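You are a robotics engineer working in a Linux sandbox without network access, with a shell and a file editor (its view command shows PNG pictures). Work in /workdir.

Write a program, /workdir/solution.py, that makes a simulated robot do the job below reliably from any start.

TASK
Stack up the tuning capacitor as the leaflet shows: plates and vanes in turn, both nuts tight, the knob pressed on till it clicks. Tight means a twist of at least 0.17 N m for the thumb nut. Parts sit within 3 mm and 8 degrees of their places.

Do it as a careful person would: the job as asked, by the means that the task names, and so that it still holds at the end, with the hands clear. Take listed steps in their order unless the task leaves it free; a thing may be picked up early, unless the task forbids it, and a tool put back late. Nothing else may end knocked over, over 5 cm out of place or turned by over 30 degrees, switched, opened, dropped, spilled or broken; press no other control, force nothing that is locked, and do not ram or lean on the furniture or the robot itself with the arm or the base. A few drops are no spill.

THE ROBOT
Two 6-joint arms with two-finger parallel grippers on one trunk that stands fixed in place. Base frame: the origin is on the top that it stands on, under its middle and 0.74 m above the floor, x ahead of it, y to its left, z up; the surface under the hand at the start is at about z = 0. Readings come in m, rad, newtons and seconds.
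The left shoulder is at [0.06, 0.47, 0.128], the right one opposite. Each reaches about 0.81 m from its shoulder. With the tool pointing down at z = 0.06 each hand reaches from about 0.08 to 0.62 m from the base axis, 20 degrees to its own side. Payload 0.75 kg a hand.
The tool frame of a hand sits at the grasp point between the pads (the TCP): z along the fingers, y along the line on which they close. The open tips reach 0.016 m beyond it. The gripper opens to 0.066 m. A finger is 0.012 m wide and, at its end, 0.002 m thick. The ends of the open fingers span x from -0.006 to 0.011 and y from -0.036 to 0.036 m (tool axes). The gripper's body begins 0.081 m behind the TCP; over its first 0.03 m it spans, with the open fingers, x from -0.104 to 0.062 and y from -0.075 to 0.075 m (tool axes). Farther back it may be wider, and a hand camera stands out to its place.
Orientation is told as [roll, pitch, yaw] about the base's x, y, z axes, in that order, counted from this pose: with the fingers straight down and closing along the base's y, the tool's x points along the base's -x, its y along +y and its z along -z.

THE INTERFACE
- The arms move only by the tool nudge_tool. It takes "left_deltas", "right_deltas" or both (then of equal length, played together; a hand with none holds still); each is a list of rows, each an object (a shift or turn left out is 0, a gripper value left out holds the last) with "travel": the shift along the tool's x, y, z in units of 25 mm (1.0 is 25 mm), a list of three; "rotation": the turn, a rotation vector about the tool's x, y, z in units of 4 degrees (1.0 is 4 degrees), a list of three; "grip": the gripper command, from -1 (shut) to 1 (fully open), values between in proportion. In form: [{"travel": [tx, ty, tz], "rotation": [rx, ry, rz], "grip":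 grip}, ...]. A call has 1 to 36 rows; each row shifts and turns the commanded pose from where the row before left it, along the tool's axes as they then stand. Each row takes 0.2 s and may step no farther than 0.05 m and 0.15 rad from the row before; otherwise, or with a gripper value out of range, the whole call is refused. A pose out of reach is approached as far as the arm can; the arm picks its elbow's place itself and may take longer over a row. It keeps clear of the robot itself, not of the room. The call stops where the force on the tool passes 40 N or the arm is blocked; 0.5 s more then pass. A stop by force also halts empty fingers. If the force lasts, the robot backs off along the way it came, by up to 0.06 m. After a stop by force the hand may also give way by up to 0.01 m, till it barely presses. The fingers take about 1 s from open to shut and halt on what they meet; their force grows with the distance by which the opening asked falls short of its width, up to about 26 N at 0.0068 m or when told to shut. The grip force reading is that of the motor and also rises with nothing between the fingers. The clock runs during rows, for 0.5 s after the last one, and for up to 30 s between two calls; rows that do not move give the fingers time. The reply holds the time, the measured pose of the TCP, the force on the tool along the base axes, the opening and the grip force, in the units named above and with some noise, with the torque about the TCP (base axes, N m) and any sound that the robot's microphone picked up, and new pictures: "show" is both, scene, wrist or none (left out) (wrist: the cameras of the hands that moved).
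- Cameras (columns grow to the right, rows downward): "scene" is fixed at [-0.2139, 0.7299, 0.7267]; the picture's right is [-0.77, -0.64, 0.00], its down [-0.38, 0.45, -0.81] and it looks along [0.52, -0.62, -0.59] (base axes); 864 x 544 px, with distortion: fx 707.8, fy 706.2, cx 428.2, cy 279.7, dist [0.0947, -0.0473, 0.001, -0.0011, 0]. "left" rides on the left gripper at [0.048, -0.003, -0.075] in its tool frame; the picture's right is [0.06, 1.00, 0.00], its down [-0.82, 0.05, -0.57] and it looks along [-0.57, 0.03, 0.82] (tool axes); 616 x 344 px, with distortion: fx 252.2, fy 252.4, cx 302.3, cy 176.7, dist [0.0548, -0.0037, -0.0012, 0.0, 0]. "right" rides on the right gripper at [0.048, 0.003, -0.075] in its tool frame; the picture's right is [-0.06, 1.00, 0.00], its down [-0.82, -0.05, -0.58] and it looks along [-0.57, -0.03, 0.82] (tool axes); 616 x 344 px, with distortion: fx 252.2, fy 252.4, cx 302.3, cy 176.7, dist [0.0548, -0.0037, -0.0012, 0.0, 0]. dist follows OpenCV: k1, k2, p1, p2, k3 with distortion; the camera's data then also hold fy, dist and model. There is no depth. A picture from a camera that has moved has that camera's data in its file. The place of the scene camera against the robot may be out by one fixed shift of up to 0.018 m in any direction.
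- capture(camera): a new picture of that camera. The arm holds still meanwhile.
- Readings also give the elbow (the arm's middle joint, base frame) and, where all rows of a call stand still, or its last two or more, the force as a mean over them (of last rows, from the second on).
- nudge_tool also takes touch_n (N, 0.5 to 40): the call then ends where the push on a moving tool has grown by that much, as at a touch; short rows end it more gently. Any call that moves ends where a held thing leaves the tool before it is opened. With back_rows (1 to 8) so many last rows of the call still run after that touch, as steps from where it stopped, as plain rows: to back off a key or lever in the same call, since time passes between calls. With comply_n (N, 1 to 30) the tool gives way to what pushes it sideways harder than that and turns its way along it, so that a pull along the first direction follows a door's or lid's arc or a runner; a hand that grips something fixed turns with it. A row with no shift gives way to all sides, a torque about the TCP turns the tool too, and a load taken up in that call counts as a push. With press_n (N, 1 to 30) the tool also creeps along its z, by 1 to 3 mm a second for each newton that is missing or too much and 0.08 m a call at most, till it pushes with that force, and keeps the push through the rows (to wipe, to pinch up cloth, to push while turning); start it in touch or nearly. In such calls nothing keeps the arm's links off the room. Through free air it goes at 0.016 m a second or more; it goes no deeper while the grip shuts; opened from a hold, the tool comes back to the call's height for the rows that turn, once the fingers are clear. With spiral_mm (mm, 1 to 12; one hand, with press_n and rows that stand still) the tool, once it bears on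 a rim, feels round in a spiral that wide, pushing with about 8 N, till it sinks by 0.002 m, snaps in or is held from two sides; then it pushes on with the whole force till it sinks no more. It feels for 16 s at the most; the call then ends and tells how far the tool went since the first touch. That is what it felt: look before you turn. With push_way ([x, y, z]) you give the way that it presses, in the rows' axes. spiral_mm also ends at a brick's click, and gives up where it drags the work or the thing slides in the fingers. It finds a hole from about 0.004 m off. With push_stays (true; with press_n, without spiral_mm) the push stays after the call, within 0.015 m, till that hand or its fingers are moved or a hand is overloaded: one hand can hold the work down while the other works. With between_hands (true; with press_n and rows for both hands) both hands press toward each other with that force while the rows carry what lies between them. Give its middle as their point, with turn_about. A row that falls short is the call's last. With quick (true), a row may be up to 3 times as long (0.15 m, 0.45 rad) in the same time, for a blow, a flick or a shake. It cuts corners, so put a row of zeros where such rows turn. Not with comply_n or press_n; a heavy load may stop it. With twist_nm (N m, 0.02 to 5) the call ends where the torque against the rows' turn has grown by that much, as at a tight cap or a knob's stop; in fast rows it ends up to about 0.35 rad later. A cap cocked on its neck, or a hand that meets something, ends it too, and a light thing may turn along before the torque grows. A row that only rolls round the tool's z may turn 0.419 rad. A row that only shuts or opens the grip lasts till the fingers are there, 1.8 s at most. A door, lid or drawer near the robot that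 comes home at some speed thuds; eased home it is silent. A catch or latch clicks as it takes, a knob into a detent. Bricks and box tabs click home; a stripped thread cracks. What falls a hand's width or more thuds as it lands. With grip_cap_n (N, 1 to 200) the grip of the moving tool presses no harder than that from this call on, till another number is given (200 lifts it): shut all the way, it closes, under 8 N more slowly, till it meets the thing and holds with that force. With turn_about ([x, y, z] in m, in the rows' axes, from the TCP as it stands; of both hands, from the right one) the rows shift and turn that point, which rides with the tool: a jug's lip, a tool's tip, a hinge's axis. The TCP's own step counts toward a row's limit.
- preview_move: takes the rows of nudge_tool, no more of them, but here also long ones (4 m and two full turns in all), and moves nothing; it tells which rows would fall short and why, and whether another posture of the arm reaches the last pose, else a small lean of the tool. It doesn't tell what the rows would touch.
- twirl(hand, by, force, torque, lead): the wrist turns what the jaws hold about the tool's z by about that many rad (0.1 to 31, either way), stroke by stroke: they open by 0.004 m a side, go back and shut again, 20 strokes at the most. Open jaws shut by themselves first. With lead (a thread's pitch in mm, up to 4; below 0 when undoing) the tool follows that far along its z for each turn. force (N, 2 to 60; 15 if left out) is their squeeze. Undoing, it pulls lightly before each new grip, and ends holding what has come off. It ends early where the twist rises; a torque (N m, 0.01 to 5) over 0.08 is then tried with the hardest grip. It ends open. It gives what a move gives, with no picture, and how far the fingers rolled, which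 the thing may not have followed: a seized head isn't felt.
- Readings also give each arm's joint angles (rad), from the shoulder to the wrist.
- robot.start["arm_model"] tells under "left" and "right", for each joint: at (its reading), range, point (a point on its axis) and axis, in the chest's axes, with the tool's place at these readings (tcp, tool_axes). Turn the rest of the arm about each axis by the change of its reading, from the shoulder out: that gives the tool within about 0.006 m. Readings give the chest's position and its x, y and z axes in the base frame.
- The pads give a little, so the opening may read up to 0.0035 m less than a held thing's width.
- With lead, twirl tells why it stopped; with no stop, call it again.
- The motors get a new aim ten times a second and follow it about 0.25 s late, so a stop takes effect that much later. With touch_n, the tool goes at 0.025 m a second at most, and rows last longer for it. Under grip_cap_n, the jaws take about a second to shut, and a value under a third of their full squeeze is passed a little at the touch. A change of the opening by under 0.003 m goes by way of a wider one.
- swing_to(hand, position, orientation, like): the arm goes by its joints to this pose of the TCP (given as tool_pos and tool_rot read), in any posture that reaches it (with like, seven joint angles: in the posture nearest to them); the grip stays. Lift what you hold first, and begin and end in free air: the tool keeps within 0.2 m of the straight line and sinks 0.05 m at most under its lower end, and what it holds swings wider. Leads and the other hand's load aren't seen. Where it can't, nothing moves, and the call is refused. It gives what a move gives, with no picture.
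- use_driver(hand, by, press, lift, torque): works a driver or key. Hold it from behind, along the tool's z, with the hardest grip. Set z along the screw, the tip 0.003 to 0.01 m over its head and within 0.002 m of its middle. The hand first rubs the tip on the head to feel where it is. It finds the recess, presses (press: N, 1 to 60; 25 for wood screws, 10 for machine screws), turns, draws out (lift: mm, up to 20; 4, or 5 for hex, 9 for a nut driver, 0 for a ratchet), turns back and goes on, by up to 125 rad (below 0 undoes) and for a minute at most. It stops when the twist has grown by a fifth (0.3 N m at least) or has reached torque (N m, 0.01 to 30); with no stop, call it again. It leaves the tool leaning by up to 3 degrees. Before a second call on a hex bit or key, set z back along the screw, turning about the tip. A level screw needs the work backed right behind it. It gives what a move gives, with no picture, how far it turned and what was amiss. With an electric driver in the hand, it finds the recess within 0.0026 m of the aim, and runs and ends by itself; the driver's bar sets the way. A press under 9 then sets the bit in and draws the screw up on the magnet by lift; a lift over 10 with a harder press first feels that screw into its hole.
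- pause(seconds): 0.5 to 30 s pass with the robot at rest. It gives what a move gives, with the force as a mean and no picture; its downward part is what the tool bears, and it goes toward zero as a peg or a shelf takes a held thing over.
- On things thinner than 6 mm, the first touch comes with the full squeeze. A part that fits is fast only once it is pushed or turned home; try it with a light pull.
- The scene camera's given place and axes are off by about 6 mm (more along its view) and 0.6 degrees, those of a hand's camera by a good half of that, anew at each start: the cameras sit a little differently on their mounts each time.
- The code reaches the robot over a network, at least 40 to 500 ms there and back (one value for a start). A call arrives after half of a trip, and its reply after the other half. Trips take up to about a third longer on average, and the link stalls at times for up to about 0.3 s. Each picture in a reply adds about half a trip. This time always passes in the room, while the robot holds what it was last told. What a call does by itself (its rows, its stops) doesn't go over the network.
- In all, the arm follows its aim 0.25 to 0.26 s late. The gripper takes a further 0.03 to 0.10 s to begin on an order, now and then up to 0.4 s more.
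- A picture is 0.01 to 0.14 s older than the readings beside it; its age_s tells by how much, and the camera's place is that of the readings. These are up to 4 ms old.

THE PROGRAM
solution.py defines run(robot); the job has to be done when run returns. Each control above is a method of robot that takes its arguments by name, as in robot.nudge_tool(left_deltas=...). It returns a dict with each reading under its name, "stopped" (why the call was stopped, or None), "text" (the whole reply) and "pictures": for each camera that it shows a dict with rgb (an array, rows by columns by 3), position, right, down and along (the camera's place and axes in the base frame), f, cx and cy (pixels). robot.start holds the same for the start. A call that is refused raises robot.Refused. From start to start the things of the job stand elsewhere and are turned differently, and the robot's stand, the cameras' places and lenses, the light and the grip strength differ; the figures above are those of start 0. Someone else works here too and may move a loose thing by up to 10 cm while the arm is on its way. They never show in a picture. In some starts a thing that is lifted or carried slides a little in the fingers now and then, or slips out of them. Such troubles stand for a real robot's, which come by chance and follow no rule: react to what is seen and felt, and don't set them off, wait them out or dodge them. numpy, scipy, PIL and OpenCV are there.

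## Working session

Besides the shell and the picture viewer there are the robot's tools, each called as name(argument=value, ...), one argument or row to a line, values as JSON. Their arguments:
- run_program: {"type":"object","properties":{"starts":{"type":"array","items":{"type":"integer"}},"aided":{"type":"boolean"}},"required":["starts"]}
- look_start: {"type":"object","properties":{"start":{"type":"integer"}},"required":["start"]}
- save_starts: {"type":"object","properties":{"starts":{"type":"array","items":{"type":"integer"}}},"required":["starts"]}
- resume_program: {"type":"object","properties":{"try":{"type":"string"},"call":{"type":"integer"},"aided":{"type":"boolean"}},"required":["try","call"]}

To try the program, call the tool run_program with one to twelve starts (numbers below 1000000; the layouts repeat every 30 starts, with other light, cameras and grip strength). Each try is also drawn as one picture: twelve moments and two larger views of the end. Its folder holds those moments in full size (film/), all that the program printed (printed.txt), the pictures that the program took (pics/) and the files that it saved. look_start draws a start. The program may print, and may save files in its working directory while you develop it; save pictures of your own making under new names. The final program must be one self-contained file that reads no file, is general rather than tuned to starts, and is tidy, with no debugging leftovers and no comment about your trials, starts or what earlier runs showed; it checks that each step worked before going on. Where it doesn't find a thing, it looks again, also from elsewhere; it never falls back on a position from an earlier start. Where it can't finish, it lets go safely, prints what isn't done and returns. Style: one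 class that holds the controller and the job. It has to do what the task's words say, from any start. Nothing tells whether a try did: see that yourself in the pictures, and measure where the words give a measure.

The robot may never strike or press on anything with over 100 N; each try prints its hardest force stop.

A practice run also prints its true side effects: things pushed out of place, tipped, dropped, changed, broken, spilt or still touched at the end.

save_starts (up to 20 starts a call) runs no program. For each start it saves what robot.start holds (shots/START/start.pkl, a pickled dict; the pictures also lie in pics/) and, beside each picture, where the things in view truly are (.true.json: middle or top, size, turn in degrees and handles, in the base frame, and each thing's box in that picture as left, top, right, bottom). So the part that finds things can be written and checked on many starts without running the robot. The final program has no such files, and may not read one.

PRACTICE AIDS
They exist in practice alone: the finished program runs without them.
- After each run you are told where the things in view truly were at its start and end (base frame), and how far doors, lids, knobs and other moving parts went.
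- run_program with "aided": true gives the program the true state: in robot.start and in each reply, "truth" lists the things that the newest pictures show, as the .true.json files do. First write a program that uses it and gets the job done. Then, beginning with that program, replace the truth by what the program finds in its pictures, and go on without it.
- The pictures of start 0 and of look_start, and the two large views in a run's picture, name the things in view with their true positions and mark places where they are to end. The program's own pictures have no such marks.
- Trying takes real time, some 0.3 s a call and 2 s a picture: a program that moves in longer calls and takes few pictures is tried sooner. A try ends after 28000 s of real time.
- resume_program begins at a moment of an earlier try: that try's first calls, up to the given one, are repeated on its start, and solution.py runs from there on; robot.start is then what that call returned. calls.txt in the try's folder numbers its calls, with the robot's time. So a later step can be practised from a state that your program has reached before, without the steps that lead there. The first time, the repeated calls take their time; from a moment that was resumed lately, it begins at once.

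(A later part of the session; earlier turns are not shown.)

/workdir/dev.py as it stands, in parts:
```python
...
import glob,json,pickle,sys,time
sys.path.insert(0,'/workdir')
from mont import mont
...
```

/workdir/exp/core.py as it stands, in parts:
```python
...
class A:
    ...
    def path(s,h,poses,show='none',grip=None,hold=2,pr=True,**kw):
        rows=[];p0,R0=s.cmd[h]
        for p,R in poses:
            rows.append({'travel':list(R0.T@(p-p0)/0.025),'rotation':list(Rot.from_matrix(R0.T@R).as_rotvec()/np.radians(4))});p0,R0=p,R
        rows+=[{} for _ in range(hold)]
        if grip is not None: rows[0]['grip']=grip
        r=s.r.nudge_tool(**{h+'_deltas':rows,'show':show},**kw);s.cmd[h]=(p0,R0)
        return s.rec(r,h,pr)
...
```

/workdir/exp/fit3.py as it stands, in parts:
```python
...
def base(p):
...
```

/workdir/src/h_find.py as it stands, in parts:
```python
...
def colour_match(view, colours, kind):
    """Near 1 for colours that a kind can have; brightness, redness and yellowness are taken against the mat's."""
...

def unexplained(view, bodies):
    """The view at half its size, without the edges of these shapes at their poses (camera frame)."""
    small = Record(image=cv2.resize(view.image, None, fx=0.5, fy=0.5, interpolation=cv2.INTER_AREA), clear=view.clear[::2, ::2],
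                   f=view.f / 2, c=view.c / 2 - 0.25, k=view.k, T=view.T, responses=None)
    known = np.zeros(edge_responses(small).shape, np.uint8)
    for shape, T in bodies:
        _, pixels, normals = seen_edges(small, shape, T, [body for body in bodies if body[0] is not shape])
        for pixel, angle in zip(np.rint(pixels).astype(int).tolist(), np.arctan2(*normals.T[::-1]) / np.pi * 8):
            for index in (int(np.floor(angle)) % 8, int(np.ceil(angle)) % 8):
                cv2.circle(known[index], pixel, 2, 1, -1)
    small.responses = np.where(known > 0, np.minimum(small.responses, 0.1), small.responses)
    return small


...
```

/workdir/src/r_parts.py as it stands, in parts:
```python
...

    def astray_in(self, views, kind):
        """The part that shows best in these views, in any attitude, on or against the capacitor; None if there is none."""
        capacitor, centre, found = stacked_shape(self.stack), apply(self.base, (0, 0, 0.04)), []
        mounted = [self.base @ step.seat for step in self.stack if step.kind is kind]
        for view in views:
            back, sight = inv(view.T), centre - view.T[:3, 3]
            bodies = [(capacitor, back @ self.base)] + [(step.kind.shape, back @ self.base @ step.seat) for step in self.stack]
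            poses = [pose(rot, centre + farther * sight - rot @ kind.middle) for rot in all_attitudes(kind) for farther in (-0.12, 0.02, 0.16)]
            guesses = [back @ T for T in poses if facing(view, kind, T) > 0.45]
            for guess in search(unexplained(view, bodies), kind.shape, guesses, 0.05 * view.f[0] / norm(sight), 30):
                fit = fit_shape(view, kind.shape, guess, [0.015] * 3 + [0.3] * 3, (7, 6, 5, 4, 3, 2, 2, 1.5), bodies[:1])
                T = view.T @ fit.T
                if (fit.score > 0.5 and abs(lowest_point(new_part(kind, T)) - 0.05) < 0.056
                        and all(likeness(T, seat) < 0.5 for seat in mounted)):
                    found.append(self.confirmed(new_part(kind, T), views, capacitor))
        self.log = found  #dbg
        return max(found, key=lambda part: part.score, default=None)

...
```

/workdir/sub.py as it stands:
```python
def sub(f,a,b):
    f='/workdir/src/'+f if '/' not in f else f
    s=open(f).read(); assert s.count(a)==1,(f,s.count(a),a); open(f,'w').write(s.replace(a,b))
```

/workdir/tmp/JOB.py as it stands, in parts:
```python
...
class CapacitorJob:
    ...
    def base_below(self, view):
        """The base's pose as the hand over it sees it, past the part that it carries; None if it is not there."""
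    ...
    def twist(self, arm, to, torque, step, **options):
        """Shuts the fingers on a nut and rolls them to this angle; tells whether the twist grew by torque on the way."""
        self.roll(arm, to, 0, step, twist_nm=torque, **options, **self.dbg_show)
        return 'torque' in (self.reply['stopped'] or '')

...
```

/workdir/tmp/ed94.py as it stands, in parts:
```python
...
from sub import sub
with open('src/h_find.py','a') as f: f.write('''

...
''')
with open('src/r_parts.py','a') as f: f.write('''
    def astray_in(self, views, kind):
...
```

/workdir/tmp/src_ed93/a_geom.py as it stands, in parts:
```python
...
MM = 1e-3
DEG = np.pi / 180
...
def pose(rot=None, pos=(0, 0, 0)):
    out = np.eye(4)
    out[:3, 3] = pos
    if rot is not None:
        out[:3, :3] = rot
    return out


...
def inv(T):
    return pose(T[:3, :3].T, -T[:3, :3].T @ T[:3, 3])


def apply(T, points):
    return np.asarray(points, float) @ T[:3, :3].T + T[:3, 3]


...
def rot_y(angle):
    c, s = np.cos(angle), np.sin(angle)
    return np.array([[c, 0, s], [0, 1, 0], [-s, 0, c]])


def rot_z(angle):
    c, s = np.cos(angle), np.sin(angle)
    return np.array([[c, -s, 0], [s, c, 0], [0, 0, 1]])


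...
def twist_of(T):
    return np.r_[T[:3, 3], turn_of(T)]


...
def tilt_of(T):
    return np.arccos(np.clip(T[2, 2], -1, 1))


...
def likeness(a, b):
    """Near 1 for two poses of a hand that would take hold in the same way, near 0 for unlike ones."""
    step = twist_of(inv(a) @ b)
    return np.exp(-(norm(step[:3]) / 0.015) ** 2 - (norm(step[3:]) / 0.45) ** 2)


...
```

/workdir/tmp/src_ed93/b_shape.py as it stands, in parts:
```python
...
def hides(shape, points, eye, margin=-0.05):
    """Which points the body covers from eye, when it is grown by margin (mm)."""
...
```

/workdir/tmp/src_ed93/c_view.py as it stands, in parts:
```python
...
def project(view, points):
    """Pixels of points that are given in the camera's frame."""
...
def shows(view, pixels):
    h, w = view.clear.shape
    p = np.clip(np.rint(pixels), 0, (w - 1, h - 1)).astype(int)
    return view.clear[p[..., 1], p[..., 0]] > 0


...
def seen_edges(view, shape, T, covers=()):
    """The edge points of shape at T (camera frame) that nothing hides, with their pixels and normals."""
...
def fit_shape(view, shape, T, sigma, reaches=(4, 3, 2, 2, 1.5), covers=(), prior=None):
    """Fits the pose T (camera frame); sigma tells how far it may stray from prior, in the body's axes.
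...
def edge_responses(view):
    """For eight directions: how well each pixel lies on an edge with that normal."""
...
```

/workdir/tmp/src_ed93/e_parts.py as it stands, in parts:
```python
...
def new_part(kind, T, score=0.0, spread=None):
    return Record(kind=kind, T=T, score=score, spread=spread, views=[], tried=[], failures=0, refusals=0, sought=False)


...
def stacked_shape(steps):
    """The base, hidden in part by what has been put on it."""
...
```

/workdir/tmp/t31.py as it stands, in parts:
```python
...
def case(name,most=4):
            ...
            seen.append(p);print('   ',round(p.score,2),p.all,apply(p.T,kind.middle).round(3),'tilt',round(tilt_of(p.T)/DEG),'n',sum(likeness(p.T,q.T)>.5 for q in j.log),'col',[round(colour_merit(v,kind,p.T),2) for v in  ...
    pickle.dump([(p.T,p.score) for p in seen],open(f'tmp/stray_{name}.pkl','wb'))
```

```bash
cd /workdir; cat > tmp/ed95.py <<'EOF'
import sys; sys.path.insert(0,'/workdir')
s=open('src/h_find.py').read()
s=s[:s.index('def unexplained')]+'''# ---------------------------------------------------------------- finding a flat part in any attitude, in several views at once

VOXEL = 0.003
VOXELS = np.stack(np.meshgrid(np.arange(-20, 56), np.arange(-50, 51), np.arange(-50, 51), indexing='ij')[::-1], -1) * VOXEL
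DIRECTIONS = np.array([(rot_z(2.4 * n) @ rot_y(np.arccos(n / 72)))[:, 2] for n in range(72)])


def unexplained(view, bodies):
    """The view at half its size, without the edges of these shapes at their poses (camera frame)."""
    small = Record(image=cv2.resize(view.image, None, fx=0.5, fy=0.5, interpolation=cv2.INTER_AREA),
                   clear=view.clear[::2, ::2], f=view.f / 2, c=view.c / 2 - 0.25, k=view.k, responses=None)
    known = np.zeros(edge_responses(small).shape, np.uint8)
    for shape, T in bodies:
        _, pixels, normals = seen_edges(small, shape, T, [body for body in bodies if body[0] is not shape])
        for pixel, angle in zip(np.rint(pixels).astype(int).tolist(), np.arctan2(*normals.T[::-1]) / np.pi * 8):
            for index in (int(np.floor(angle)) % 8, int(np.ceil(angle)) % 8):
                cv2.circle(known[index], pixel, 1, 1, -1)
    small.responses = np.where(known > 0, np.minimum(small.responses, 0.15), small.responses)
    return small


def edge_votes(views, stack):
    """For each of DIRECTIONS and VOXELS: from 0 to 5, how well the views show an edge there that is not the capacitor's.

    The views' poses and the voxels are in the frame of the capacitor's base.
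    """
    capacitor, voxels = stacked_shape(stack), VOXELS.reshape(-1, 3)
    chosen = np.nonzero((np.abs(voxels[:, 2] - 0.06) < 0.064) & (np.hypot(*voxels.T[:2]) < 0.15))[0]
    looks = []
    for view in views:
        back = inv(view.T)
        small = unexplained(view, [(capacitor, back)] + [(step.kind.shape, back @ step.seat) for step in stack])
        placed = apply(back, voxels[chosen])
        pixels = project(small, placed)
        columns, rows = np.clip(np.rint(pixels), 0, np.array(small.clear.shape[::-1]) - 1).astype(int).T
        seen = shows(small, pixels) & ~hides(capacitor, voxels[chosen], view.T[:3, 3])
        looks.append((back[:3, :3], (placed[:, :2] / placed[:, 2:]).T, np.where(seen, small.responses[:, rows, columns], 0.15)))
    votes = np.zeros((len(DIRECTIONS), len(voxels)), np.uint8)
    for direction, row in zip(DIRECTIONS, votes):
        total = 0
        for rot, (u, v), responses in looks:
            x, y, z = rot @ direction
            bins = np.rint(np.arctan2(u * z - x, y - v * z) / np.pi * 8).astype(int) % 8
            total = total + np.take_along_axis(responses, bins[None], 0)[0]
        row[chosen] = np.clip(np.rint(7 * total / len(views)), 0, 5)
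    return votes


def voted_poses(votes, kind, count):
    """The distinct poses of a flat part whose outline gathers the most votes; its length lies within some 30 degrees of level."""
    rims = kind.shape.edges[(kind.shape.edges[:, 9] > 0)]
    rims = rims[np.linspace(0, len(rims) - 1, 50).astype(int)]
    lengthwise, step = rot_z(np.pi / 2 * np.ptp(kind.points, axis=0).argmax()), 0.0058 / kind.radius
    angles = list(itertools.product(np.arange(24) * np.pi / 12, np.arange(-5, 6) * step, np.arange(0, 2 * np.pi, step)))
    side = VOXELS.shape[1]
    first, length, found = 22 * side ** 2, 32 * side ** 2, []
    for rot in Rotation.from_euler('xyz', angles).as_matrix() @ lengthwise:
        starts = first + np.rint((rims[:, :3] * MM - kind.middle) @ rot.T / VOXEL).astype(int) @ (1, side, side ** 2)
        total = np.zeros(length, np.uint8)
        for start, direction in zip(starts, np.abs(rims[:, 3:6] @ rot.T @ DIRECTIONS.T).argmax(1)):
            total += votes[direction, start:start + length]
        best = total.argmax()
        found.append((total[best], pose(rot, VOXELS.reshape(-1, 3)[first + best] - rot @ kind.middle)))
    poses = []
    for v, T in sorted(found, key=lambda item: -int(item[0]))[:20 * count]:
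        if all(likeness(T, other) < 0.6 for other in poses):
            poses.append(T)
    return poses[:count]


def joint_fit(views, kind, T, capacitor):
    """A part's pose, fitted in all views at once, with the share of its edges that they show; all in the frame of the base."""
    sigma = np.array([0.005] * 3 + [0.1] * 3)
    stiffness = np.diag(sigma ** -2.0)
    for reach in (5, 4, 3, 2, 2, 1.5):
        fits = [fit_shape(view, kind.shape, inv(view.T) @ T, sigma, (reach,), [(capacitor, inv(view.T))]) for view in views]
        pull = sum((fit.information + stiffness) @ twist_of(inv(T) @ view.T @ fit.T) for view, fit in zip(views, fits))
        T = T @ twist(np.linalg.solve(sum(fit.information for fit in fits) + stiffness, pull))
    fits = [fit_shape(view, kind.shape, inv(view.T) @ T, sigma, (), [(capacitor, inv(view.T))]) for view in views]
    part = new_part(kind, T, sum(fit.score * fit.count for fit in fits) / (50 + sum(fit.count for fit in fits)))
    part.all = [(round(fit.score, 2), fit.count) for fit in fits]  #dbg
    return part
'''
open('src/h_find.py','w').write(s)
s=open('src/r_parts.py').read()
s=s[:s.index('    def astray_in')]+'''    def astray_in(self, views, kind):
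        """The flat part that shows best in these views, in any attitude, on or against the capacitor."""
        bases = [self.base_below(view) for view in views]
        views = [Record(**{**vars(view), 'T': inv(self.base if base is None else base) @ view.T}) for view, base in zip(views, bases)]
        fits = [joint_fit(views, kind, T, stacked_shape(self.stack)) for T in voted_poses(edge_votes(views, self.stack), kind, 30)]
        self.log = fits  #dbg
        self.logviews = views  #dbg
        part = max(fits, key=lambda part: part.score * all(likeness(part.T, step.seat) < 0.5 for step in self.stack))
        return new_part(kind, self.base @ part.T, part.score)
'''
open('src/r_parts.py','w').write(s)
EOF
python3 tmp/ed95.py; head -20 dev.py | cut -c1-200
cat > tmp/t32.py <<'EOF'
__name__='x';exec(open('tmp/t31.py').read())
rows=[]
for name in sys.argv[1:]:
    L,j,S,kind,T=case(name,6);t=time.process_time();p=j.astray_in(S,kind)
    print(name,kind.name,[(v.i,round(v.d,2)) for v in S],'cpu',round(time.process_time()-t),[(c,t['yaw'],t['tilt']) for c,t in T.items() if t['tilt']>3][:2])
    seen=[]
    for q in sorted(j.log,key=lambda p:-p.score):
        if len(seen)<4 and all(likeness(q.T,o.T)<.5 for o in seen):
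            seen.append(q);print('   ',round(q.score,2),'rank',[o is q for o in j.log].index(True),apply(j.base@q.T,kind.middle).round(3),'tilt',round(tilt_of(q.T)/DEG),q.all)
    ims=[]
    for v in j.logviews:
        im=cv2.resize(v.rgb[...,::-1],None,fx=2,fy=2,interpolation=cv2.INTER_CUBIC);b=inv(v.T)
        for u in seen_edges(v,kind.shape,b@inv(j.base)@p.T,[(stacked_shape(j.stack),b)])[1]: cv2.circle(im,tuple(np.rint(2*u+.5).astype(int).tolist()),1,(0,0,255),-1)
        c=(2*project(v,apply(b,np.array([0,0,.04])))).astype(int);r=int(504*.12/v.d);im=cv2.copyMakeBorder(im,r,r,r,r,0)[c[1]:c[1]+2*r,c[0]:c[0]+2*r];im=cv2.resize(im,(300,300),interpolation=cv2.INTER_AREA);cv2.putText(im,f'{name} {v.i}',(2,14),0,.5,(0,255,255));ims.append(im)
    rows.append(np.hstack((ims+[np.zeros((300,300,3),np.uint8)]*6)[:5]))
    pickle.dump((p.T,j.base,len(j.stack),kind.name),open(f'tmp/stray_{name}.pkl','wb'))
cv2.imwrite(f'tmp/s_{sys.argv[1]}.png',np.vstack(rows))
EOF
(python3 tmp/t32.py 206 229 43 59 > tmp/o1.txt 2>&1 &) ; python3 tmp/t32.py 200 201 213 215 2>&1 | cut -c1-220; sleep 10; cut -c1-220 tmp/o1.txt
```

```text
import os; os.environ['OMP_NUM_THREADS']='1'; os.environ['OPENBLAS_NUM_THREADS']='1'
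import glob,json,pickle,sys,time
sys.path.insert(0,'/workdir')
from mont import mont
for _f in sorted(glob.glob('/workdir/src/*.py')):
    if os.path.basename(_f)<'m': exec(compile(open(_f).read(),_f,'exec'))
_j=''.join(open(f).read() for f in sorted(glob.glob('/workdir/src/*.py')) if os.path.basename(f)>='m')
if _j: open('/workdir/tmp/JOB.py','w').write(_j);exec(compile(_j,'/workdir/tmp/JOB.py','exec'))
np.set_printoptions(linewidth=200,suppress=True,precision=4)
def loadpic(path):
    p=json.load(open(path+'.json'));p['rgb']=cv2.imread(path+'.png')[...,::-1].copy();return p
def load(path): return view_of(loadpic(path))
def runlog(d):
    """log entries with 'files' = {camera: path}"""
    L=pickle.load(open(d+'/log.pkl','rb'));F={c:sorted(f[:-4] for f in glob.glob(f'{d}/pics/*_{c}.png')) for c in('left','right','scene')}
    for c in F: F[c].sort(key=lambda f:int(os.path.basename(f).split('_')[0]))
    for r in L: r['files']={c:F[c].pop(0) for c in r.get('pictures',{}) if F[c]}
    return L
def draw(v,items,sc=3,crop=True,pad=8):
    im=cv2.resize(v.rgb[...,::-1],None,fx=sc,fy=sc,interpolation=cv2.INTER_CUBIC);A=[]
200 plate [(222, 0.23), (219, 0.23), (221, 0.23), (218, 0.23)] cpu 47 [((0.18, 0.14, 0.006), 31.0, 180), ((0.218, 0.132, 0.021), 26.0, 17)]
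    0.72 rank 0 [0.214 0.129 0.021] tilt 18 [(0.72, 124), (0.71, 215), (0.8, 240), (0.81, 193)]
    0.62 rank 2 [0.215 0.127 0.016] tilt 163 [(0.55, 125), (0.61, 192), (0.68, 207), (0.77, 176)]
    0.5 rank 6 [0.215 0.128 0.016] tilt 163 [(0.48, 129), (0.43, 193), (0.58, 190), (0.65, 159)]
    0.48 rank 4 [0.176 0.138 0.012] tilt 1 [(0.52, 162), (0.56, 225), (0.48, 244), (0.43, 30)]
201 vane [(261, 0.21), (257, 0.23), (260, 0.22), (258, 0.22)] cpu 51 [((0.253, -0.061, 0.02), -62.0, 22)]
    0.37 rank 8 [0.428 0.009 0.053] tilt 27 [(0.64, 120), (0.0, 21), (0.0, 55), (0.59, 74)]
    0.32 rank 0 [ 0.386 -0.018  0.084] tilt 153 [(0.67, 136), (0.05, 144), (0.07, 110), (0.64, 104)]
    0.32 rank 11 [0.379 0.052 0.08 ] tilt 25 [(0.63, 159), (0.09, 158), (0.05, 161), (0.62, 147)]
    0.31 rank 16 [ 0.38  -0.01   0.087] tilt 153 [(0.61, 130), (0.04, 143), (0.06, 126), (0.65, 141)]
213 plate [(221, 0.23), (216, 0.23), (217, 0.22), (219, 0.23)] cpu 52 [((0.242, 0.101, 0.006), -7.0, 180), ((0.263, 0.063, 0.024), -4.0, 22)]
    0.38 rank 8 [0.367 0.008 0.066] tilt 155 [(0.55, 185), (0.18, 158), (0.68, 204), (0.07, 135)]
    0.34 rank 28 [0.322 0.023 0.088] tilt 157 [(0.64, 181), (0.11, 221), (0.64, 230), (0.1, 219)]
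    0.33 rank 9 [0.352 0.013 0.073] tilt 155 [(0.51, 200), (0.13, 180), (0.66, 216), (0.03, 178)]
    0.33 rank 20 [0.331 0.021 0.085] tilt 154 [(0.73, 111), (0.06, 207), (0.6, 254), (0.09, 171)]
215 vane [(142, 0.22), (136, 0.29), (138, 0.22), (141, 0.23), (139, 0.22)] cpu 43 [((0.313, -0.037, 0.029), 132.0, 168)]
    0.75 rank 0 [ 0.309 -0.037  0.03 ] tilt 168 [(0.85, 135), (0.8, 158), (0.83, 141), (0.77, 111), (0.79, 142)]
    0.63 rank 1 [ 0.311 -0.037  0.024] tilt 12 [(0.67, 131), (0.61, 144), (0.68, 136), (0.78, 99), (0.67, 140)]
    0.47 rank 9 [ 0.317 -0.034  0.028] tilt 18 [(0.47, 152), (0.45, 157), (0.47, 144), (0.58, 120), (0.55, 153)]
    0.46 rank 20 [ 0.306 -0.045  0.026] tilt 19 [(0.49, 137), (0.43, 174), (0.46, 154), (0.54, 100), (0.58, 126)]
```

```bash
cd /workdir; sleep 20; cut -c1-220 tmp/o1.txt; python3 -c "
import cv2,numpy as np
cv2.imwrite('tmp/m1.png',cv2.imread('tmp/s_200.png')[300:900,:1200])"
```

```text
(no output)
```

View /workdir/tmp/m1.png

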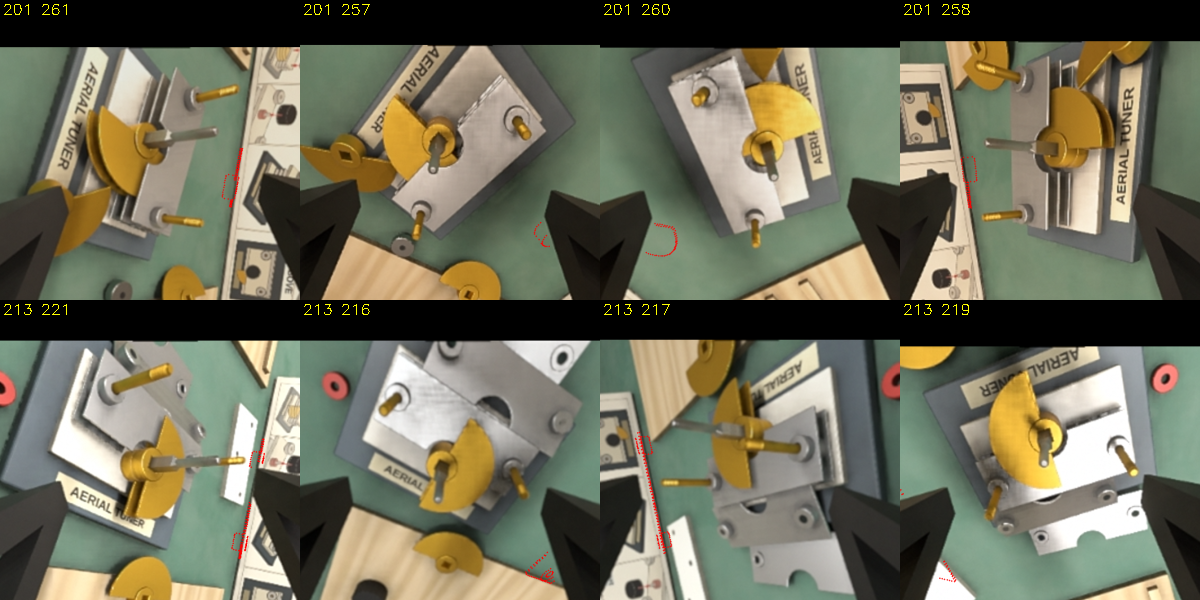

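```bash
cd /workdir; cat tmp/o1.txt | cut -c1-200; cat > tmp/ed96.py <<'EOF'
import sys; sys.path.insert(0,'/workdir')
from sub import sub
f='src/h_find.py'
sub(f,"""    small.responses = np.where(known > 0, np.minimum(small.responses, 0.15), small.responses)
""","""    small.responses = np.where(known > 0, np.minimum(small.responses, 0.15), small.responses)
    small.responses -= 0.4 * cv2.erode(view.mat.astype(np.uint8), np.ones((7, 7)))[::2, ::2]
""")
sub(f,'''    """The view at half its size, without the edges of these shapes at their poses (camera frame)."""''','''    """The view at half its size; the edges of these shapes (camera frame) count for little in it, bare mat counts against."""''')
sub(f,"""    chosen = np.nonzero((np.abs(voxels[:, 2] - 0.06) < 0.064) & (np.hypot(*voxels.T[:2]) < 0.15))[0]
""","""    ceiling = np.interp(np.hypot(*voxels.T[:2]), (0.075, 0.11, 0.148, 0.15), (0.125, 0.06, 0.03, -1))
    chosen = np.nonzero((voxels[:, 2] > -0.004) & (voxels[:, 2] < ceiling))[0]
""")
EOF
python3 tmp/ed96.py
python3 tmp/t32.py 206 229 43 59 > tmp/o1.txt 2>&1 &
python3 tmp/t32.py 201 213 200 215 2>&1 | cut -c1-220; wait; cut -c1-220 tmp/o1.txt
```

```text
206 plate [(253, 0.27), (243, 0.21), (239, 0.21), (241, 0.21), (250, 0.26), (231, 0.2)] cpu 57 [((0.176, -0.079, 0.064), 86.0, 107)]
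    0.66 rank 3 [ 0.175 -0.077  0.064] tilt 107 [(0.67, 241), (0.68, 249), (0.77, 207), (0.69, 258), (0.69, 261), (0.64, 256)]
    0.58 rank 0 [ 0.171 -0.077  0.066] tilt 73 [(0.53, 229), (0.52, 231), (0.7, 227), (0.63, 271), (0.63, 269), (0.57, 263)]
    0.56 rank 23 [ 0.175 -0.077  0.065] tilt 107 [(0.63, 243), (0.66, 247), (0.58, 202), (0.53, 257), (0.56, 261), (0.52, 261)]
    0.29 rank 19 [ 0.202 -0.213  0.027] tilt 41 [(0.07, 163), (0.37, 139), (0.06, 280), (0.44, 246), (0.01, 85), (0.67, 231)]
229 plate [(68, 0.27), (66, 0.28), (65, 0.26), (64, 0.2)] cpu 45 [((0.29, -0.04, 0.046), -97.0, 70)]
    0.4 rank 7 [0.284 0.087 0.017] tilt 136 [(0.28, 213), (0.0, 0), (0.41, 188), (0.61, 214)]
    0.4 rank 5 [0.286 0.083 0.023] tilt 51 [(0.18, 225), (0.0, 0), (0.67, 170), (0.51, 210)]
    0.39 rank 3 [0.278 0.08  0.024] tilt 135 [(0.22, 231), (0.0, 0), (0.54, 156), (0.57, 198)]
    0.38 rank 22 [0.275 0.084 0.02 ] tilt 135 [(0.17, 243), (0.0, 0), (0.56, 141), (0.6, 200)]
43 plate [(200, 0.28), (193, 0.21), (186, 0.21), (190, 0.21), (188, 0.21), (199, 0.26)] cpu 75 [((0.338, 0.008, 0.071), -77.0, 90)]
    0.6 rank 1 [0.338 0.005 0.072] tilt 90 [(0.63, 191), (0.68, 240), (0.59, 246), (0.74, 234), (0.48, 128), (0.54, 261)]
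    0.49 rank 25 [ 0.369 -0.012  0.025] tilt 0 [(0.49, 57), (0.79, 45), (0.46, 61), (0.34, 40), (0.68, 78), (0.61, 26)]
    0.47 rank 8 [0.338 0.006 0.072] tilt 88 [(0.52, 195), (0.49, 241), (0.49, 251), (0.48, 235), (0.52, 131), (0.46, 269)]
    0.37 rank 0 [0.342 0.009 0.07 ] tilt 90 [(0.39, 170), (0.4, 262), (0.41, 252), (0.41, 231), (0.29, 122), (0.36, 253)]
59 plate [(220, 0.26), (212, 0.21), (207, 0.21), (210, 0.21), (200, 0.2), (203, 0.21)] cpu 63 [((0.183, -0.01, 0.079), 60.0, 90)]
    0.54 rank 0 [ 0.186 -0.013  0.079] tilt 89 [(0.51, 264), (0.51, 235), (0.62, 168), (0.74, 223), (0.44, 255), (0.59, 189)]
    0.47 rank 1 [ 0.182 -0.011  0.079] tilt 90 [(0.45, 269), (0.52, 266), (0.47, 188), (0.54, 203), (0.45, 259), (0.48, 212)]
    0.43 rank 6 [ 0.186 -0.014  0.079] tilt 89 [(0.44, 265), (0.42, 245), (0.38, 173), (0.65, 230), (0.36, 253), (0.4, 191)]
    0.35 rank 4 [ 0.182 -0.011  0.078] tilt 90 [(0.35, 266), (0.38, 271), (0.38, 192), (0.38, 210), (0.31, 254), (0.39, 213)]
201 vane [(261, 0.21), (257, 0.23), (260, 0.22), (258, 0.22)] cpu 47 [((0.253, -0.061, 0.02), -62.0, 22)]
    0.38 rank 1 [ 0.327 -0.131 -0.   ] tilt 62 [(0.56, 147), (0.33, 148), (0.0, 0), (0.0, 0)]
    0.38 rank 4 [ 0.307 -0.128  0.024] tilt 117 [(0.64, 126), (0.27, 127), (0.0, 0), (0.0, 0)]
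    0.37 rank 14 [ 0.304 -0.115  0.034] tilt 65 [(0.62, 147), (0.22, 115), (0.0, 0), (0.0, 0)]
    0.36 rank 11 [ 0.318 -0.129  0.003] tilt 61 [(0.48, 156), (0.35, 132), (0.0, 0), (0.0, 0)]
213 plate [(221, 0.23), (216, 0.23), (217, 0.22), (219, 0.23)] cpu 48 [((0.242, 0.101, 0.006), -7.0, 180), ((0.263, 0.063, 0.024), -4.0, 22)]
    0.63 rank 2 [0.266 0.062 0.024] tilt 22 [(0.61, 137), (0.72, 167), (0.65, 223), (0.72, 193)]
    0.53 rank 15 [0.266 0.062 0.024] tilt 23 [(0.53, 153), (0.55, 148), (0.57, 213), (0.64, 184)]
    0.5 rank 12 [0.265 0.06  0.02 ] tilt 159 [(0.45, 119), (0.64, 145), (0.49, 187), (0.57, 163)]
    0.46 rank 16 [0.246 0.101 0.006] tilt 178 [(0.54, 107), (0.36, 88), (0.45, 164), (0.57, 212)]
200 plate [(222, 0.23), (219, 0.23), (221, 0.23), (218, 0.23)] cpu 49 [((0.18, 0.14, 0.006), 31.0, 180), ((0.218, 0.132, 0.021), 26.0, 17)]
    0.72 rank 0 [0.214 0.129 0.021] tilt 18 [(0.72, 124), (0.71, 215), (0.8, 240), (0.81, 193)]
    0.62 rank 2 [0.215 0.127 0.016] tilt 163 [(0.55, 125), (0.61, 192), (0.68, 207), (0.77, 176)]
    0.58 rank 14 [0.176 0.138 0.007] tilt 179 [(0.72, 132), (0.65, 200), (0.61, 208), (0.38, 31)]
    0.57 rank 11 [0.214 0.129 0.021] tilt 19 [(0.62, 128), (0.5, 219), (0.71, 229), (0.62, 176)]
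215 vane [(142, 0.22), (136, 0.29), (138, 0.22), (141, 0.23), (139, 0.22)] cpu 33 [((0.313, -0.037, 0.029), 132.0, 168)]
    0.75 rank 0 [ 0.309 -0.037  0.03 ] tilt 168 [(0.85, 135), (0.8, 158), (0.83, 141), (0.77, 111), (0.79, 142)]
    0.63 rank 1 [ 0.311 -0.037  0.024] tilt 12 [(0.67, 131), (0.61, 144), (0.68, 136), (0.78, 99), (0.67, 140)]
    0.53 rank 21 [ 0.316 -0.033  0.031] tilt 168 [(0.62, 131), (0.54, 151), (0.54, 150), (0.57, 109), (0.6, 155)]
    0.49 rank 20 [ 0.307 -0.041  0.026] tilt 19 [(0.49, 136), (0.49, 171), (0.51, 143), (0.54, 105), (0.63, 130)]
206 plate [(253, 0.27), (243, 0.21), (239, 0.21), (241, 0.21), (250, 0.26), (231, 0.2)] cpu 68 [((0.176, -0.079, 0.064), 86.0, 107)]
    0.66 rank 1 [ 0.175 -0.077  0.064] tilt 107 [(0.67, 241), (0.68, 249), (0.77, 207), (0.69, 258), (0.69, 261), (0.64, 256)]
    0.58 rank 0 [ 0.171 -0.077  0.066] tilt 73 [(0.53, 229), (0.54, 231), (0.71, 227), (0.63, 271), (0.63, 269), (0.57, 263)]
    0.56 rank 2 [ 0.175 -0.077  0.065] tilt 107 [(0.63, 243), (0.66, 247), (0.58, 202), (0.53, 257), (0.56, 261), (0.52, 261)]
    0.49 rank 3 [ 0.171 -0.077  0.066] tilt 73 [(0.5, 231), (0.44, 227), (0.52, 221), (0.54, 274), (0.53, 271), (0.47, 266)]
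229 plate [(68, 0.27), (66, 0.28), (65, 0.26), (64, 0.2)] cpu 44 [((0.29, -0.04, 0.046), -97.0, 70)]
    0.66 rank 26 [ 0.295 -0.042  0.046] tilt 68 [(0.58, 219), (0.8, 275), (0.72, 270), (0.63, 271)]
    0.4 rank 14 [0.267 0.078 0.026] tilt 136 [(0.16, 177), (0.0, 0), (0.46, 162), (0.63, 231)]
    0.4 rank 17 [0.28  0.087 0.017] tilt 136 [(0.25, 211), (0.0, 0), (0.4, 175), (0.62, 220)]
    0.39 rank 3 [0.285 0.08  0.024] tilt 135 [(0.24, 233), (0.13, 18), (0.52, 173), (0.56, 198)]
43 plate [(200, 0.28), (193, 0.21), (186, 0.21), (190, 0.21), (188, 0.21), (199, 0.26)] cpu 65 [((0.338, 0.008, 0.071), -77.0, 90)]
    0.6 rank 0 [0.338 0.005 0.072] tilt 90 [(0.63, 192), (0.68, 240), (0.6, 246), (0.74, 235), (0.48, 128), (0.55, 261)]
    0.51 rank 18 [ 0.369 -0.002  0.019] tilt 13 [(0.0, 0), (0.88, 71), (0.33, 69), (0.36, 66), (0.84, 69), (0.0, 0)]
    0.5 rank 19 [ 0.369 -0.014  0.024] tilt 13 [(0.35, 19), (0.83, 85), (0.36, 84), (0.45, 84), (0.68, 97), (0.22, 12)]
    0.47 rank 4 [0.338 0.006 0.072] tilt 88 [(0.52, 195), (0.49, 241), (0.49, 251), (0.48, 235), (0.52, 131), (0.46, 269)]
59 plate [(220, 0.26), (212, 0.21), (207, 0.21), (210, 0.21), (200, 0.2), (203, 0.21)] cpu 60 [((0.183, -0.01, 0.079), 60.0, 90)]
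    0.59 rank 8 [0.166 0.016 0.034] tilt 135 [(0.81, 51), (0.74, 31), (0.78, 42), (0.79, 20), (0.51, 53), (0.76, 37)]
    0.54 rank 0 [ 0.186 -0.013  0.079] tilt 89 [(0.51, 264), (0.51, 235), (0.62, 168), (0.74, 223), (0.44, 255), (0.59, 189)]
    0.5 rank 17 [0.169 0.009 0.047] tilt 9 [(0.31, 57), (0.64, 133), (0.63, 104), (0.28, 25), (0.08, 14), (0.67, 104)]
    0.47 rank 1 [ 0.182 -0.011  0.079] tilt 91 [(0.45, 265), (0.48, 264), (0.51, 189), (0.56, 200), (0.4, 257), (0.54, 211)]
```

```bash
cd /workdir; cat > tmp/ed97.py <<'EOF'
import sys; sys.path.insert(0,'/workdir')
from sub import sub
f='src/h_find.py'
sub(f,"""    small.responses -= 0.4 * cv2.erode(view.mat.astype(np.uint8), np.ones((7, 7)))[::2, ::2]
""","""    small.responses -= 0.4 * (1 - cv2.dilate(colour_match(view, small.image, kind).astype(np.float32), np.ones((5, 5))))
""")
sub(f,'def unexplained(view, bodies):','def unexplained(view, kind, bodies):')
sub(f,'''count for little in it, bare mat counts against."""''','''and those far from a kind's colour count for little."""''')
sub(f,'def edge_votes(views, stack):','def edge_votes(views, kind, stack):')
sub(f,'unexplained(view, [(cap','unexplained(view, kind, [(cap')
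sub(f,"    looks = []\n","    looks, sightings = [], 1.5\n")
sub(f,"""np.where(seen, small.responses[:, rows, columns], 0.15)))
""","""seen * small.responses[:, rows, columns]))
        sightings = sightings + seen
""")
sub(f,"        total = 0\n","        total = 0.15\n")
sub(f,"np.rint(7 * total / len(views))","np.rint(8 * total / sightings)")
sub(f,"(50 + sum(fit.count for fit in fits))","sum(fit.count + 60 for fit in fits)")
sub('src/r_parts.py',"edge_votes(views, self.stack)","edge_votes(views, kind, self.stack)")
EOF
python3 tmp/ed97.py
python3 tmp/t32.py 206 229 43 59 227 227p 204p > tmp/o1.txt 2>&1 &
python3 tmp/t32.py 201 213 200 215 204 201p 2>&1 | cut -c1-150; wait; cut -c1-150 tmp/o1.txt
```

```text
201 vane [(261, 0.21), (257, 0.23), (260, 0.22), (258, 0.22)] cpu 41 [((0.253, -0.061, 0.02), -62.0, 22)]
    0.42 rank 19 [ 0.259 -0.055  0.02 ] tilt 23 [(0.78, 67), (0.74, 143), (0.88, 29), (0.73, 55)]
    0.27 rank 8 [ 0.257 -0.056  0.027] tilt 162 [(0.63, 67), (0.38, 141), (0.81, 30), (0.4, 52)]
    0.25 rank 0 [ 0.327 -0.131 -0.   ] tilt 62 [(0.56, 147), (0.33, 148), (0.0, 0), (0.0, 0)]
    0.23 rank 1 [ 0.308 -0.128  0.024] tilt 117 [(0.64, 126), (0.27, 127), (0.0, 0), (0.0, 0)]
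213 plate [(221, 0.23), (216, 0.23), (217, 0.22), (219, 0.23)] cpu 46 [((0.242, 0.101, 0.006), -7.0, 180), ((0.263, 0.063, 0.024), -4.0, 22)]
    0.51 rank 5 [0.266 0.062 0.024] tilt 22 [(0.61, 137), (0.72, 167), (0.65, 223), (0.72, 193)]
    0.39 rank 13 [0.266 0.06  0.02 ] tilt 159 [(0.45, 120), (0.63, 145), (0.49, 187), (0.58, 163)]
    0.35 rank 11 [0.246 0.101 0.006] tilt 178 [(0.54, 107), (0.36, 88), (0.45, 164), (0.57, 212)]
    0.31 rank 3 [0.246 0.101 0.008] tilt 9 [(0.49, 86), (0.4, 74), (0.43, 151), (0.44, 239)]
200 plate [(222, 0.23), (219, 0.23), (221, 0.23), (218, 0.23)] cpu 45 [((0.18, 0.14, 0.006), 31.0, 180), ((0.218, 0.132, 0.021), 26.0, 17)]
    0.58 rank 0 [0.214 0.129 0.021] tilt 18 [(0.71, 125), (0.71, 215), (0.8, 239), (0.81, 193)]
    0.49 rank 2 [0.215 0.127 0.016] tilt 163 [(0.55, 124), (0.6, 192), (0.68, 206), (0.77, 176)]
    0.46 rank 14 [0.214 0.129 0.021] tilt 18 [(0.62, 130), (0.5, 219), (0.67, 223), (0.64, 175)]
    0.45 rank 11 [0.176 0.138 0.007] tilt 179 [(0.73, 132), (0.65, 200), (0.61, 208), (0.38, 31)]
215 vane [(142, 0.22), (136, 0.29), (138, 0.22), (141, 0.23), (139, 0.22)] cpu 37 [((0.313, -0.037, 0.029), 132.0, 168)]
    0.56 rank 6 [ 0.309 -0.037  0.03 ] tilt 168 [(0.86, 135), (0.8, 158), (0.83, 141), (0.77, 111), (0.79, 142)]
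    0.46 rank 1 [ 0.311 -0.037  0.024] tilt 12 [(0.67, 131), (0.61, 144), (0.68, 136), (0.78, 99), (0.67, 140)]
    0.4 rank 21 [ 0.316 -0.033  0.031] tilt 168 [(0.62, 131), (0.54, 151), (0.54, 150), (0.57, 109), (0.6, 155)]
    0.37 rank 14 [ 0.307 -0.042  0.026] tilt 20 [(0.48, 136), (0.5, 173), (0.5, 148), (0.57, 103), (0.61, 129)]
204 vane [(156, 0.29), (148, 0.19), (154, 0.27), (152, 0.27), (141, 0.21), (134, 0.21)] cpu 44 [((0.319, -0.066, 0.01), -106.0, 172)]
    0.35 rank 28 [ 0.317 -0.064  0.007] tilt 8 [(0.73, 20), (0.46, 160), (0.52, 158), (0.69, 172), (0.87, 27), (0.0, 0)]
    0.22 rank 8 [ 0.238 -0.101  0.003] tilt 137 [(0.45, 147), (0.0, 0), (0.56, 101), (0.34, 136), (0.2, 92), (0.0, 0)]
    0.17 rank 2 [ 0.257 -0.075  0.017] tilt 43 [(0.27, 112), (0.01, 64), (0.47, 104), (0.34, 154), (0.21, 117), (0.0, 0)]
    0.17 rank 3 [ 0.223 -0.104 -0.002] tilt 137 [(0.49, 150), (0.0, 0), (0.28, 56), (0.25, 141), (0.03, 56), (0.0, 0)]
201p plate [(183, 0.27), (173, 0.2), (181, 0.27), (176, 0.19), (171, 0.2), (167, 0.21)] cpu 50 [((0.289, 0.092, 0.019), -117.0, 17)]
    0.63 rank 1 [0.292 0.099 0.019] tilt 16 [(0.89, 168), (0.65, 237), (0.84, 292), (0.0, 0), (0.75, 291), (0.9, 294)]
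    0.53 rank 0 [0.292 0.097 0.015] tilt 164 [(0.78, 152), (0.58, 213), (0.71, 263), (0.0, 0), (0.64, 263), (0.76, 265)]
    0.48 rank 2 [0.292 0.099 0.019] tilt 16 [(0.61, 166), (0.55, 235), (0.62, 290), (0.0, 0), (0.63, 291), (0.68, 289)]
    0.41 rank 8 [0.292 0.098 0.015] tilt 164 [(0.5, 151), (0.48, 214), (0.56, 262), (0.0, 0), (0.52, 264), (0.6, 261)]
206 plate [(253, 0.27), (243, 0.21), (239, 0.21), (241, 0.21), (250, 0.26), (231, 0.2)] cpu 52 [((0.176, -0.079, 0.064), 86.0, 107)]
    0.55 rank 1 [ 0.175 -0.077  0.064] tilt 107 [(0.67, 241), (0.68, 249), (0.77, 207), (0.69, 258), (0.69, 261), (0.64, 256)]
    0.48 rank 0 [ 0.171 -0.077  0.066] tilt 73 [(0.53, 229), (0.52, 231), (0.7, 227), (0.63, 271), (0.63, 269), (0.57, 263)]
    0.47 rank 5 [ 0.175 -0.077  0.064] tilt 107 [(0.64, 243), (0.65, 246), (0.58, 201), (0.55, 256), (0.59, 258), (0.52, 258)]
    0.36 rank 26 [ 0.171 -0.077  0.065] tilt 73 [(0.46, 231), (0.4, 222), (0.52, 220), (0.47, 273), (0.45, 268), (0.41, 266)]
229 plate [(68, 0.27), (66, 0.28), (65, 0.26), (64, 0.2)] cpu 41 [((0.29, -0.04, 0.046), -97.0, 70)]
    0.56 rank 0 [ 0.295 -0.042  0.046] tilt 68 [(0.6, 219), (0.79, 275), (0.72, 270), (0.63, 271)]
    0.43 rank 2 [ 0.299 -0.043  0.045] tilt 111 [(0.41, 222), (0.65, 250), (0.59, 242), (0.49, 257)]
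    0.38 rank 1 [ 0.307 -0.041  0.044] tilt 98 [(0.36, 195), (0.49, 246), (0.62, 207), (0.51, 155)]
    0.38 rank 8 [ 0.298 -0.042  0.045] tilt 69 [(0.44, 199), (0.56, 259), (0.45, 263), (0.43, 260)]
43 plate [(200, 0.28), (193, 0.21), (186, 0.21), (190, 0.21), (188, 0.21), (199, 0.26)] cpu 59 [((0.338, 0.008, 0.071), -77.0, 90)]
    0.49 rank 27 [0.338 0.005 0.072] tilt 90 [(0.63, 191), (0.68, 240), (0.59, 246), (0.74, 234), (0.48, 128), (0.54, 261)]
    0.4 rank 29 [0.342 0.006 0.072] tilt 90 [(0.47, 165), (0.67, 258), (0.48, 242), (0.68, 226), (0.31, 123), (0.39, 248)]
    0.32 rank 4 [ 0.386 -0.009  0.03 ] tilt 98 [(0.24, 99), (0.42, 178), (0.46, 160), (0.59, 147), (0.37, 182), (0.69, 80)]
    0.31 rank 2 [ 0.369 -0.004  0.027] tilt 1 [(0.0, 0), (0.8, 126), (0.32, 86), (0.57, 60), (0.68, 86), (0.0, 0)]
59 plate [(220, 0.26), (212, 0.21), (207, 0.21), (210, 0.21), (200, 0.2), (203, 0.21)] cpu 59 [((0.183, -0.01, 0.079), 60.0, 90)]
    0.45 rank 1 [ 0.186 -0.014  0.079] tilt 89 [(0.51, 262), (0.53, 233), (0.62, 167), (0.74, 222), (0.45, 254), (0.61, 187)]
    0.37 rank 8 [0.17  0.014 0.039] tilt 40 [(0.67, 122), (0.59, 84), (0.56, 84), (0.74, 84), (0.5, 125), (0.58, 84)]
    0.33 rank 5 [0.173 0.013 0.029] tilt 6 [(0.58, 119), (0.64, 85), (0.62, 86), (0.0, 0), (0.63, 48), (0.64, 86)]
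    0.25 rank 15 [0.175 0.008 0.045] tilt 143 [(0.5, 118), (0.5, 95), (0.17, 73), (0.52, 96), (0.38, 121), (0.32, 69)]
227 vane [(310, 0.22), (306, 0.23), (309, 0.23), (307, 0.23)] cpu 47 []
    0.27 rank 10 [0.339 0.106 0.026] tilt 109 [(0.5, 44), (0.0, 0), (0.29, 161), (0.72, 119)]
    0.26 rank 29 [0.302 0.105 0.027] tilt 109 [(0.0, 0), (0.0, 0), (0.3, 165), (0.7, 123)]
    0.24 rank 27 [0.344 0.104 0.009] tilt 70 [(0.19, 83), (0.0, 0), (0.27, 144), (0.65, 137)]
    0.24 rank 7 [0.313 0.109 0.022] tilt 108 [(0.0, 0), (0.0, 0), (0.26, 167), (0.69, 117)]
227p plate [(310, 0.22), (306, 0.23), (309, 0.23), (307, 0.23)] cpu 49 []
    0.38 rank 2 [ 0.266 -0.013  0.041] tilt 105 [(0.54, 183), (0.61, 74), (0.54, 85), (0.58, 177)]
    0.37 rank 0 [ 0.256 -0.016  0.054] tilt 125 [(0.53, 193), (0.5, 104), (0.47, 112), (0.59, 158)]
    0.35 rank 22 [ 0.258 -0.009  0.055] tilt 58 [(0.53, 161), (0.49, 126), (0.35, 155), (0.53, 182)]
    0.34 rank 9 [ 0.26  -0.008  0.058] tilt 139 [(0.51, 122), (0.58, 80), (0.45, 112), (0.56, 134)]
204p plate [(343, 0.29), (332, 0.22), (341, 0.28), (339, 0.27), (330, 0.21), (321, 0.22)] cpu 50 [((0.14, 0.1, 0.006), 31.0, 180)]
    0.51 rank 12 [0.136 0.101 0.007] tilt 180 [(0.64, 230), (0.8, 21), (0.75, 237), (0.89, 51), (0.79, 159), (0.63, 234)]
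    0.45 rank 18 [0.136 0.1   0.012] tilt 0 [(0.57, 257), (0.83, 20), (0.59, 270), (0.89, 56), (0.66, 176), (0.53, 258)]
    0.41 rank 16 [0.136 0.1   0.007] tilt 180 [(0.52, 229), (0.8, 23), (0.61, 235), (0.72, 55), (0.62, 163), (0.48, 241)]
    0.36 rank 10 [0.136 0.1   0.011] tilt 1 [(0.43, 260), (0.85, 22), (0.47, 267), (0.71, 58), (0.46, 182), (0.48, 267)]
```

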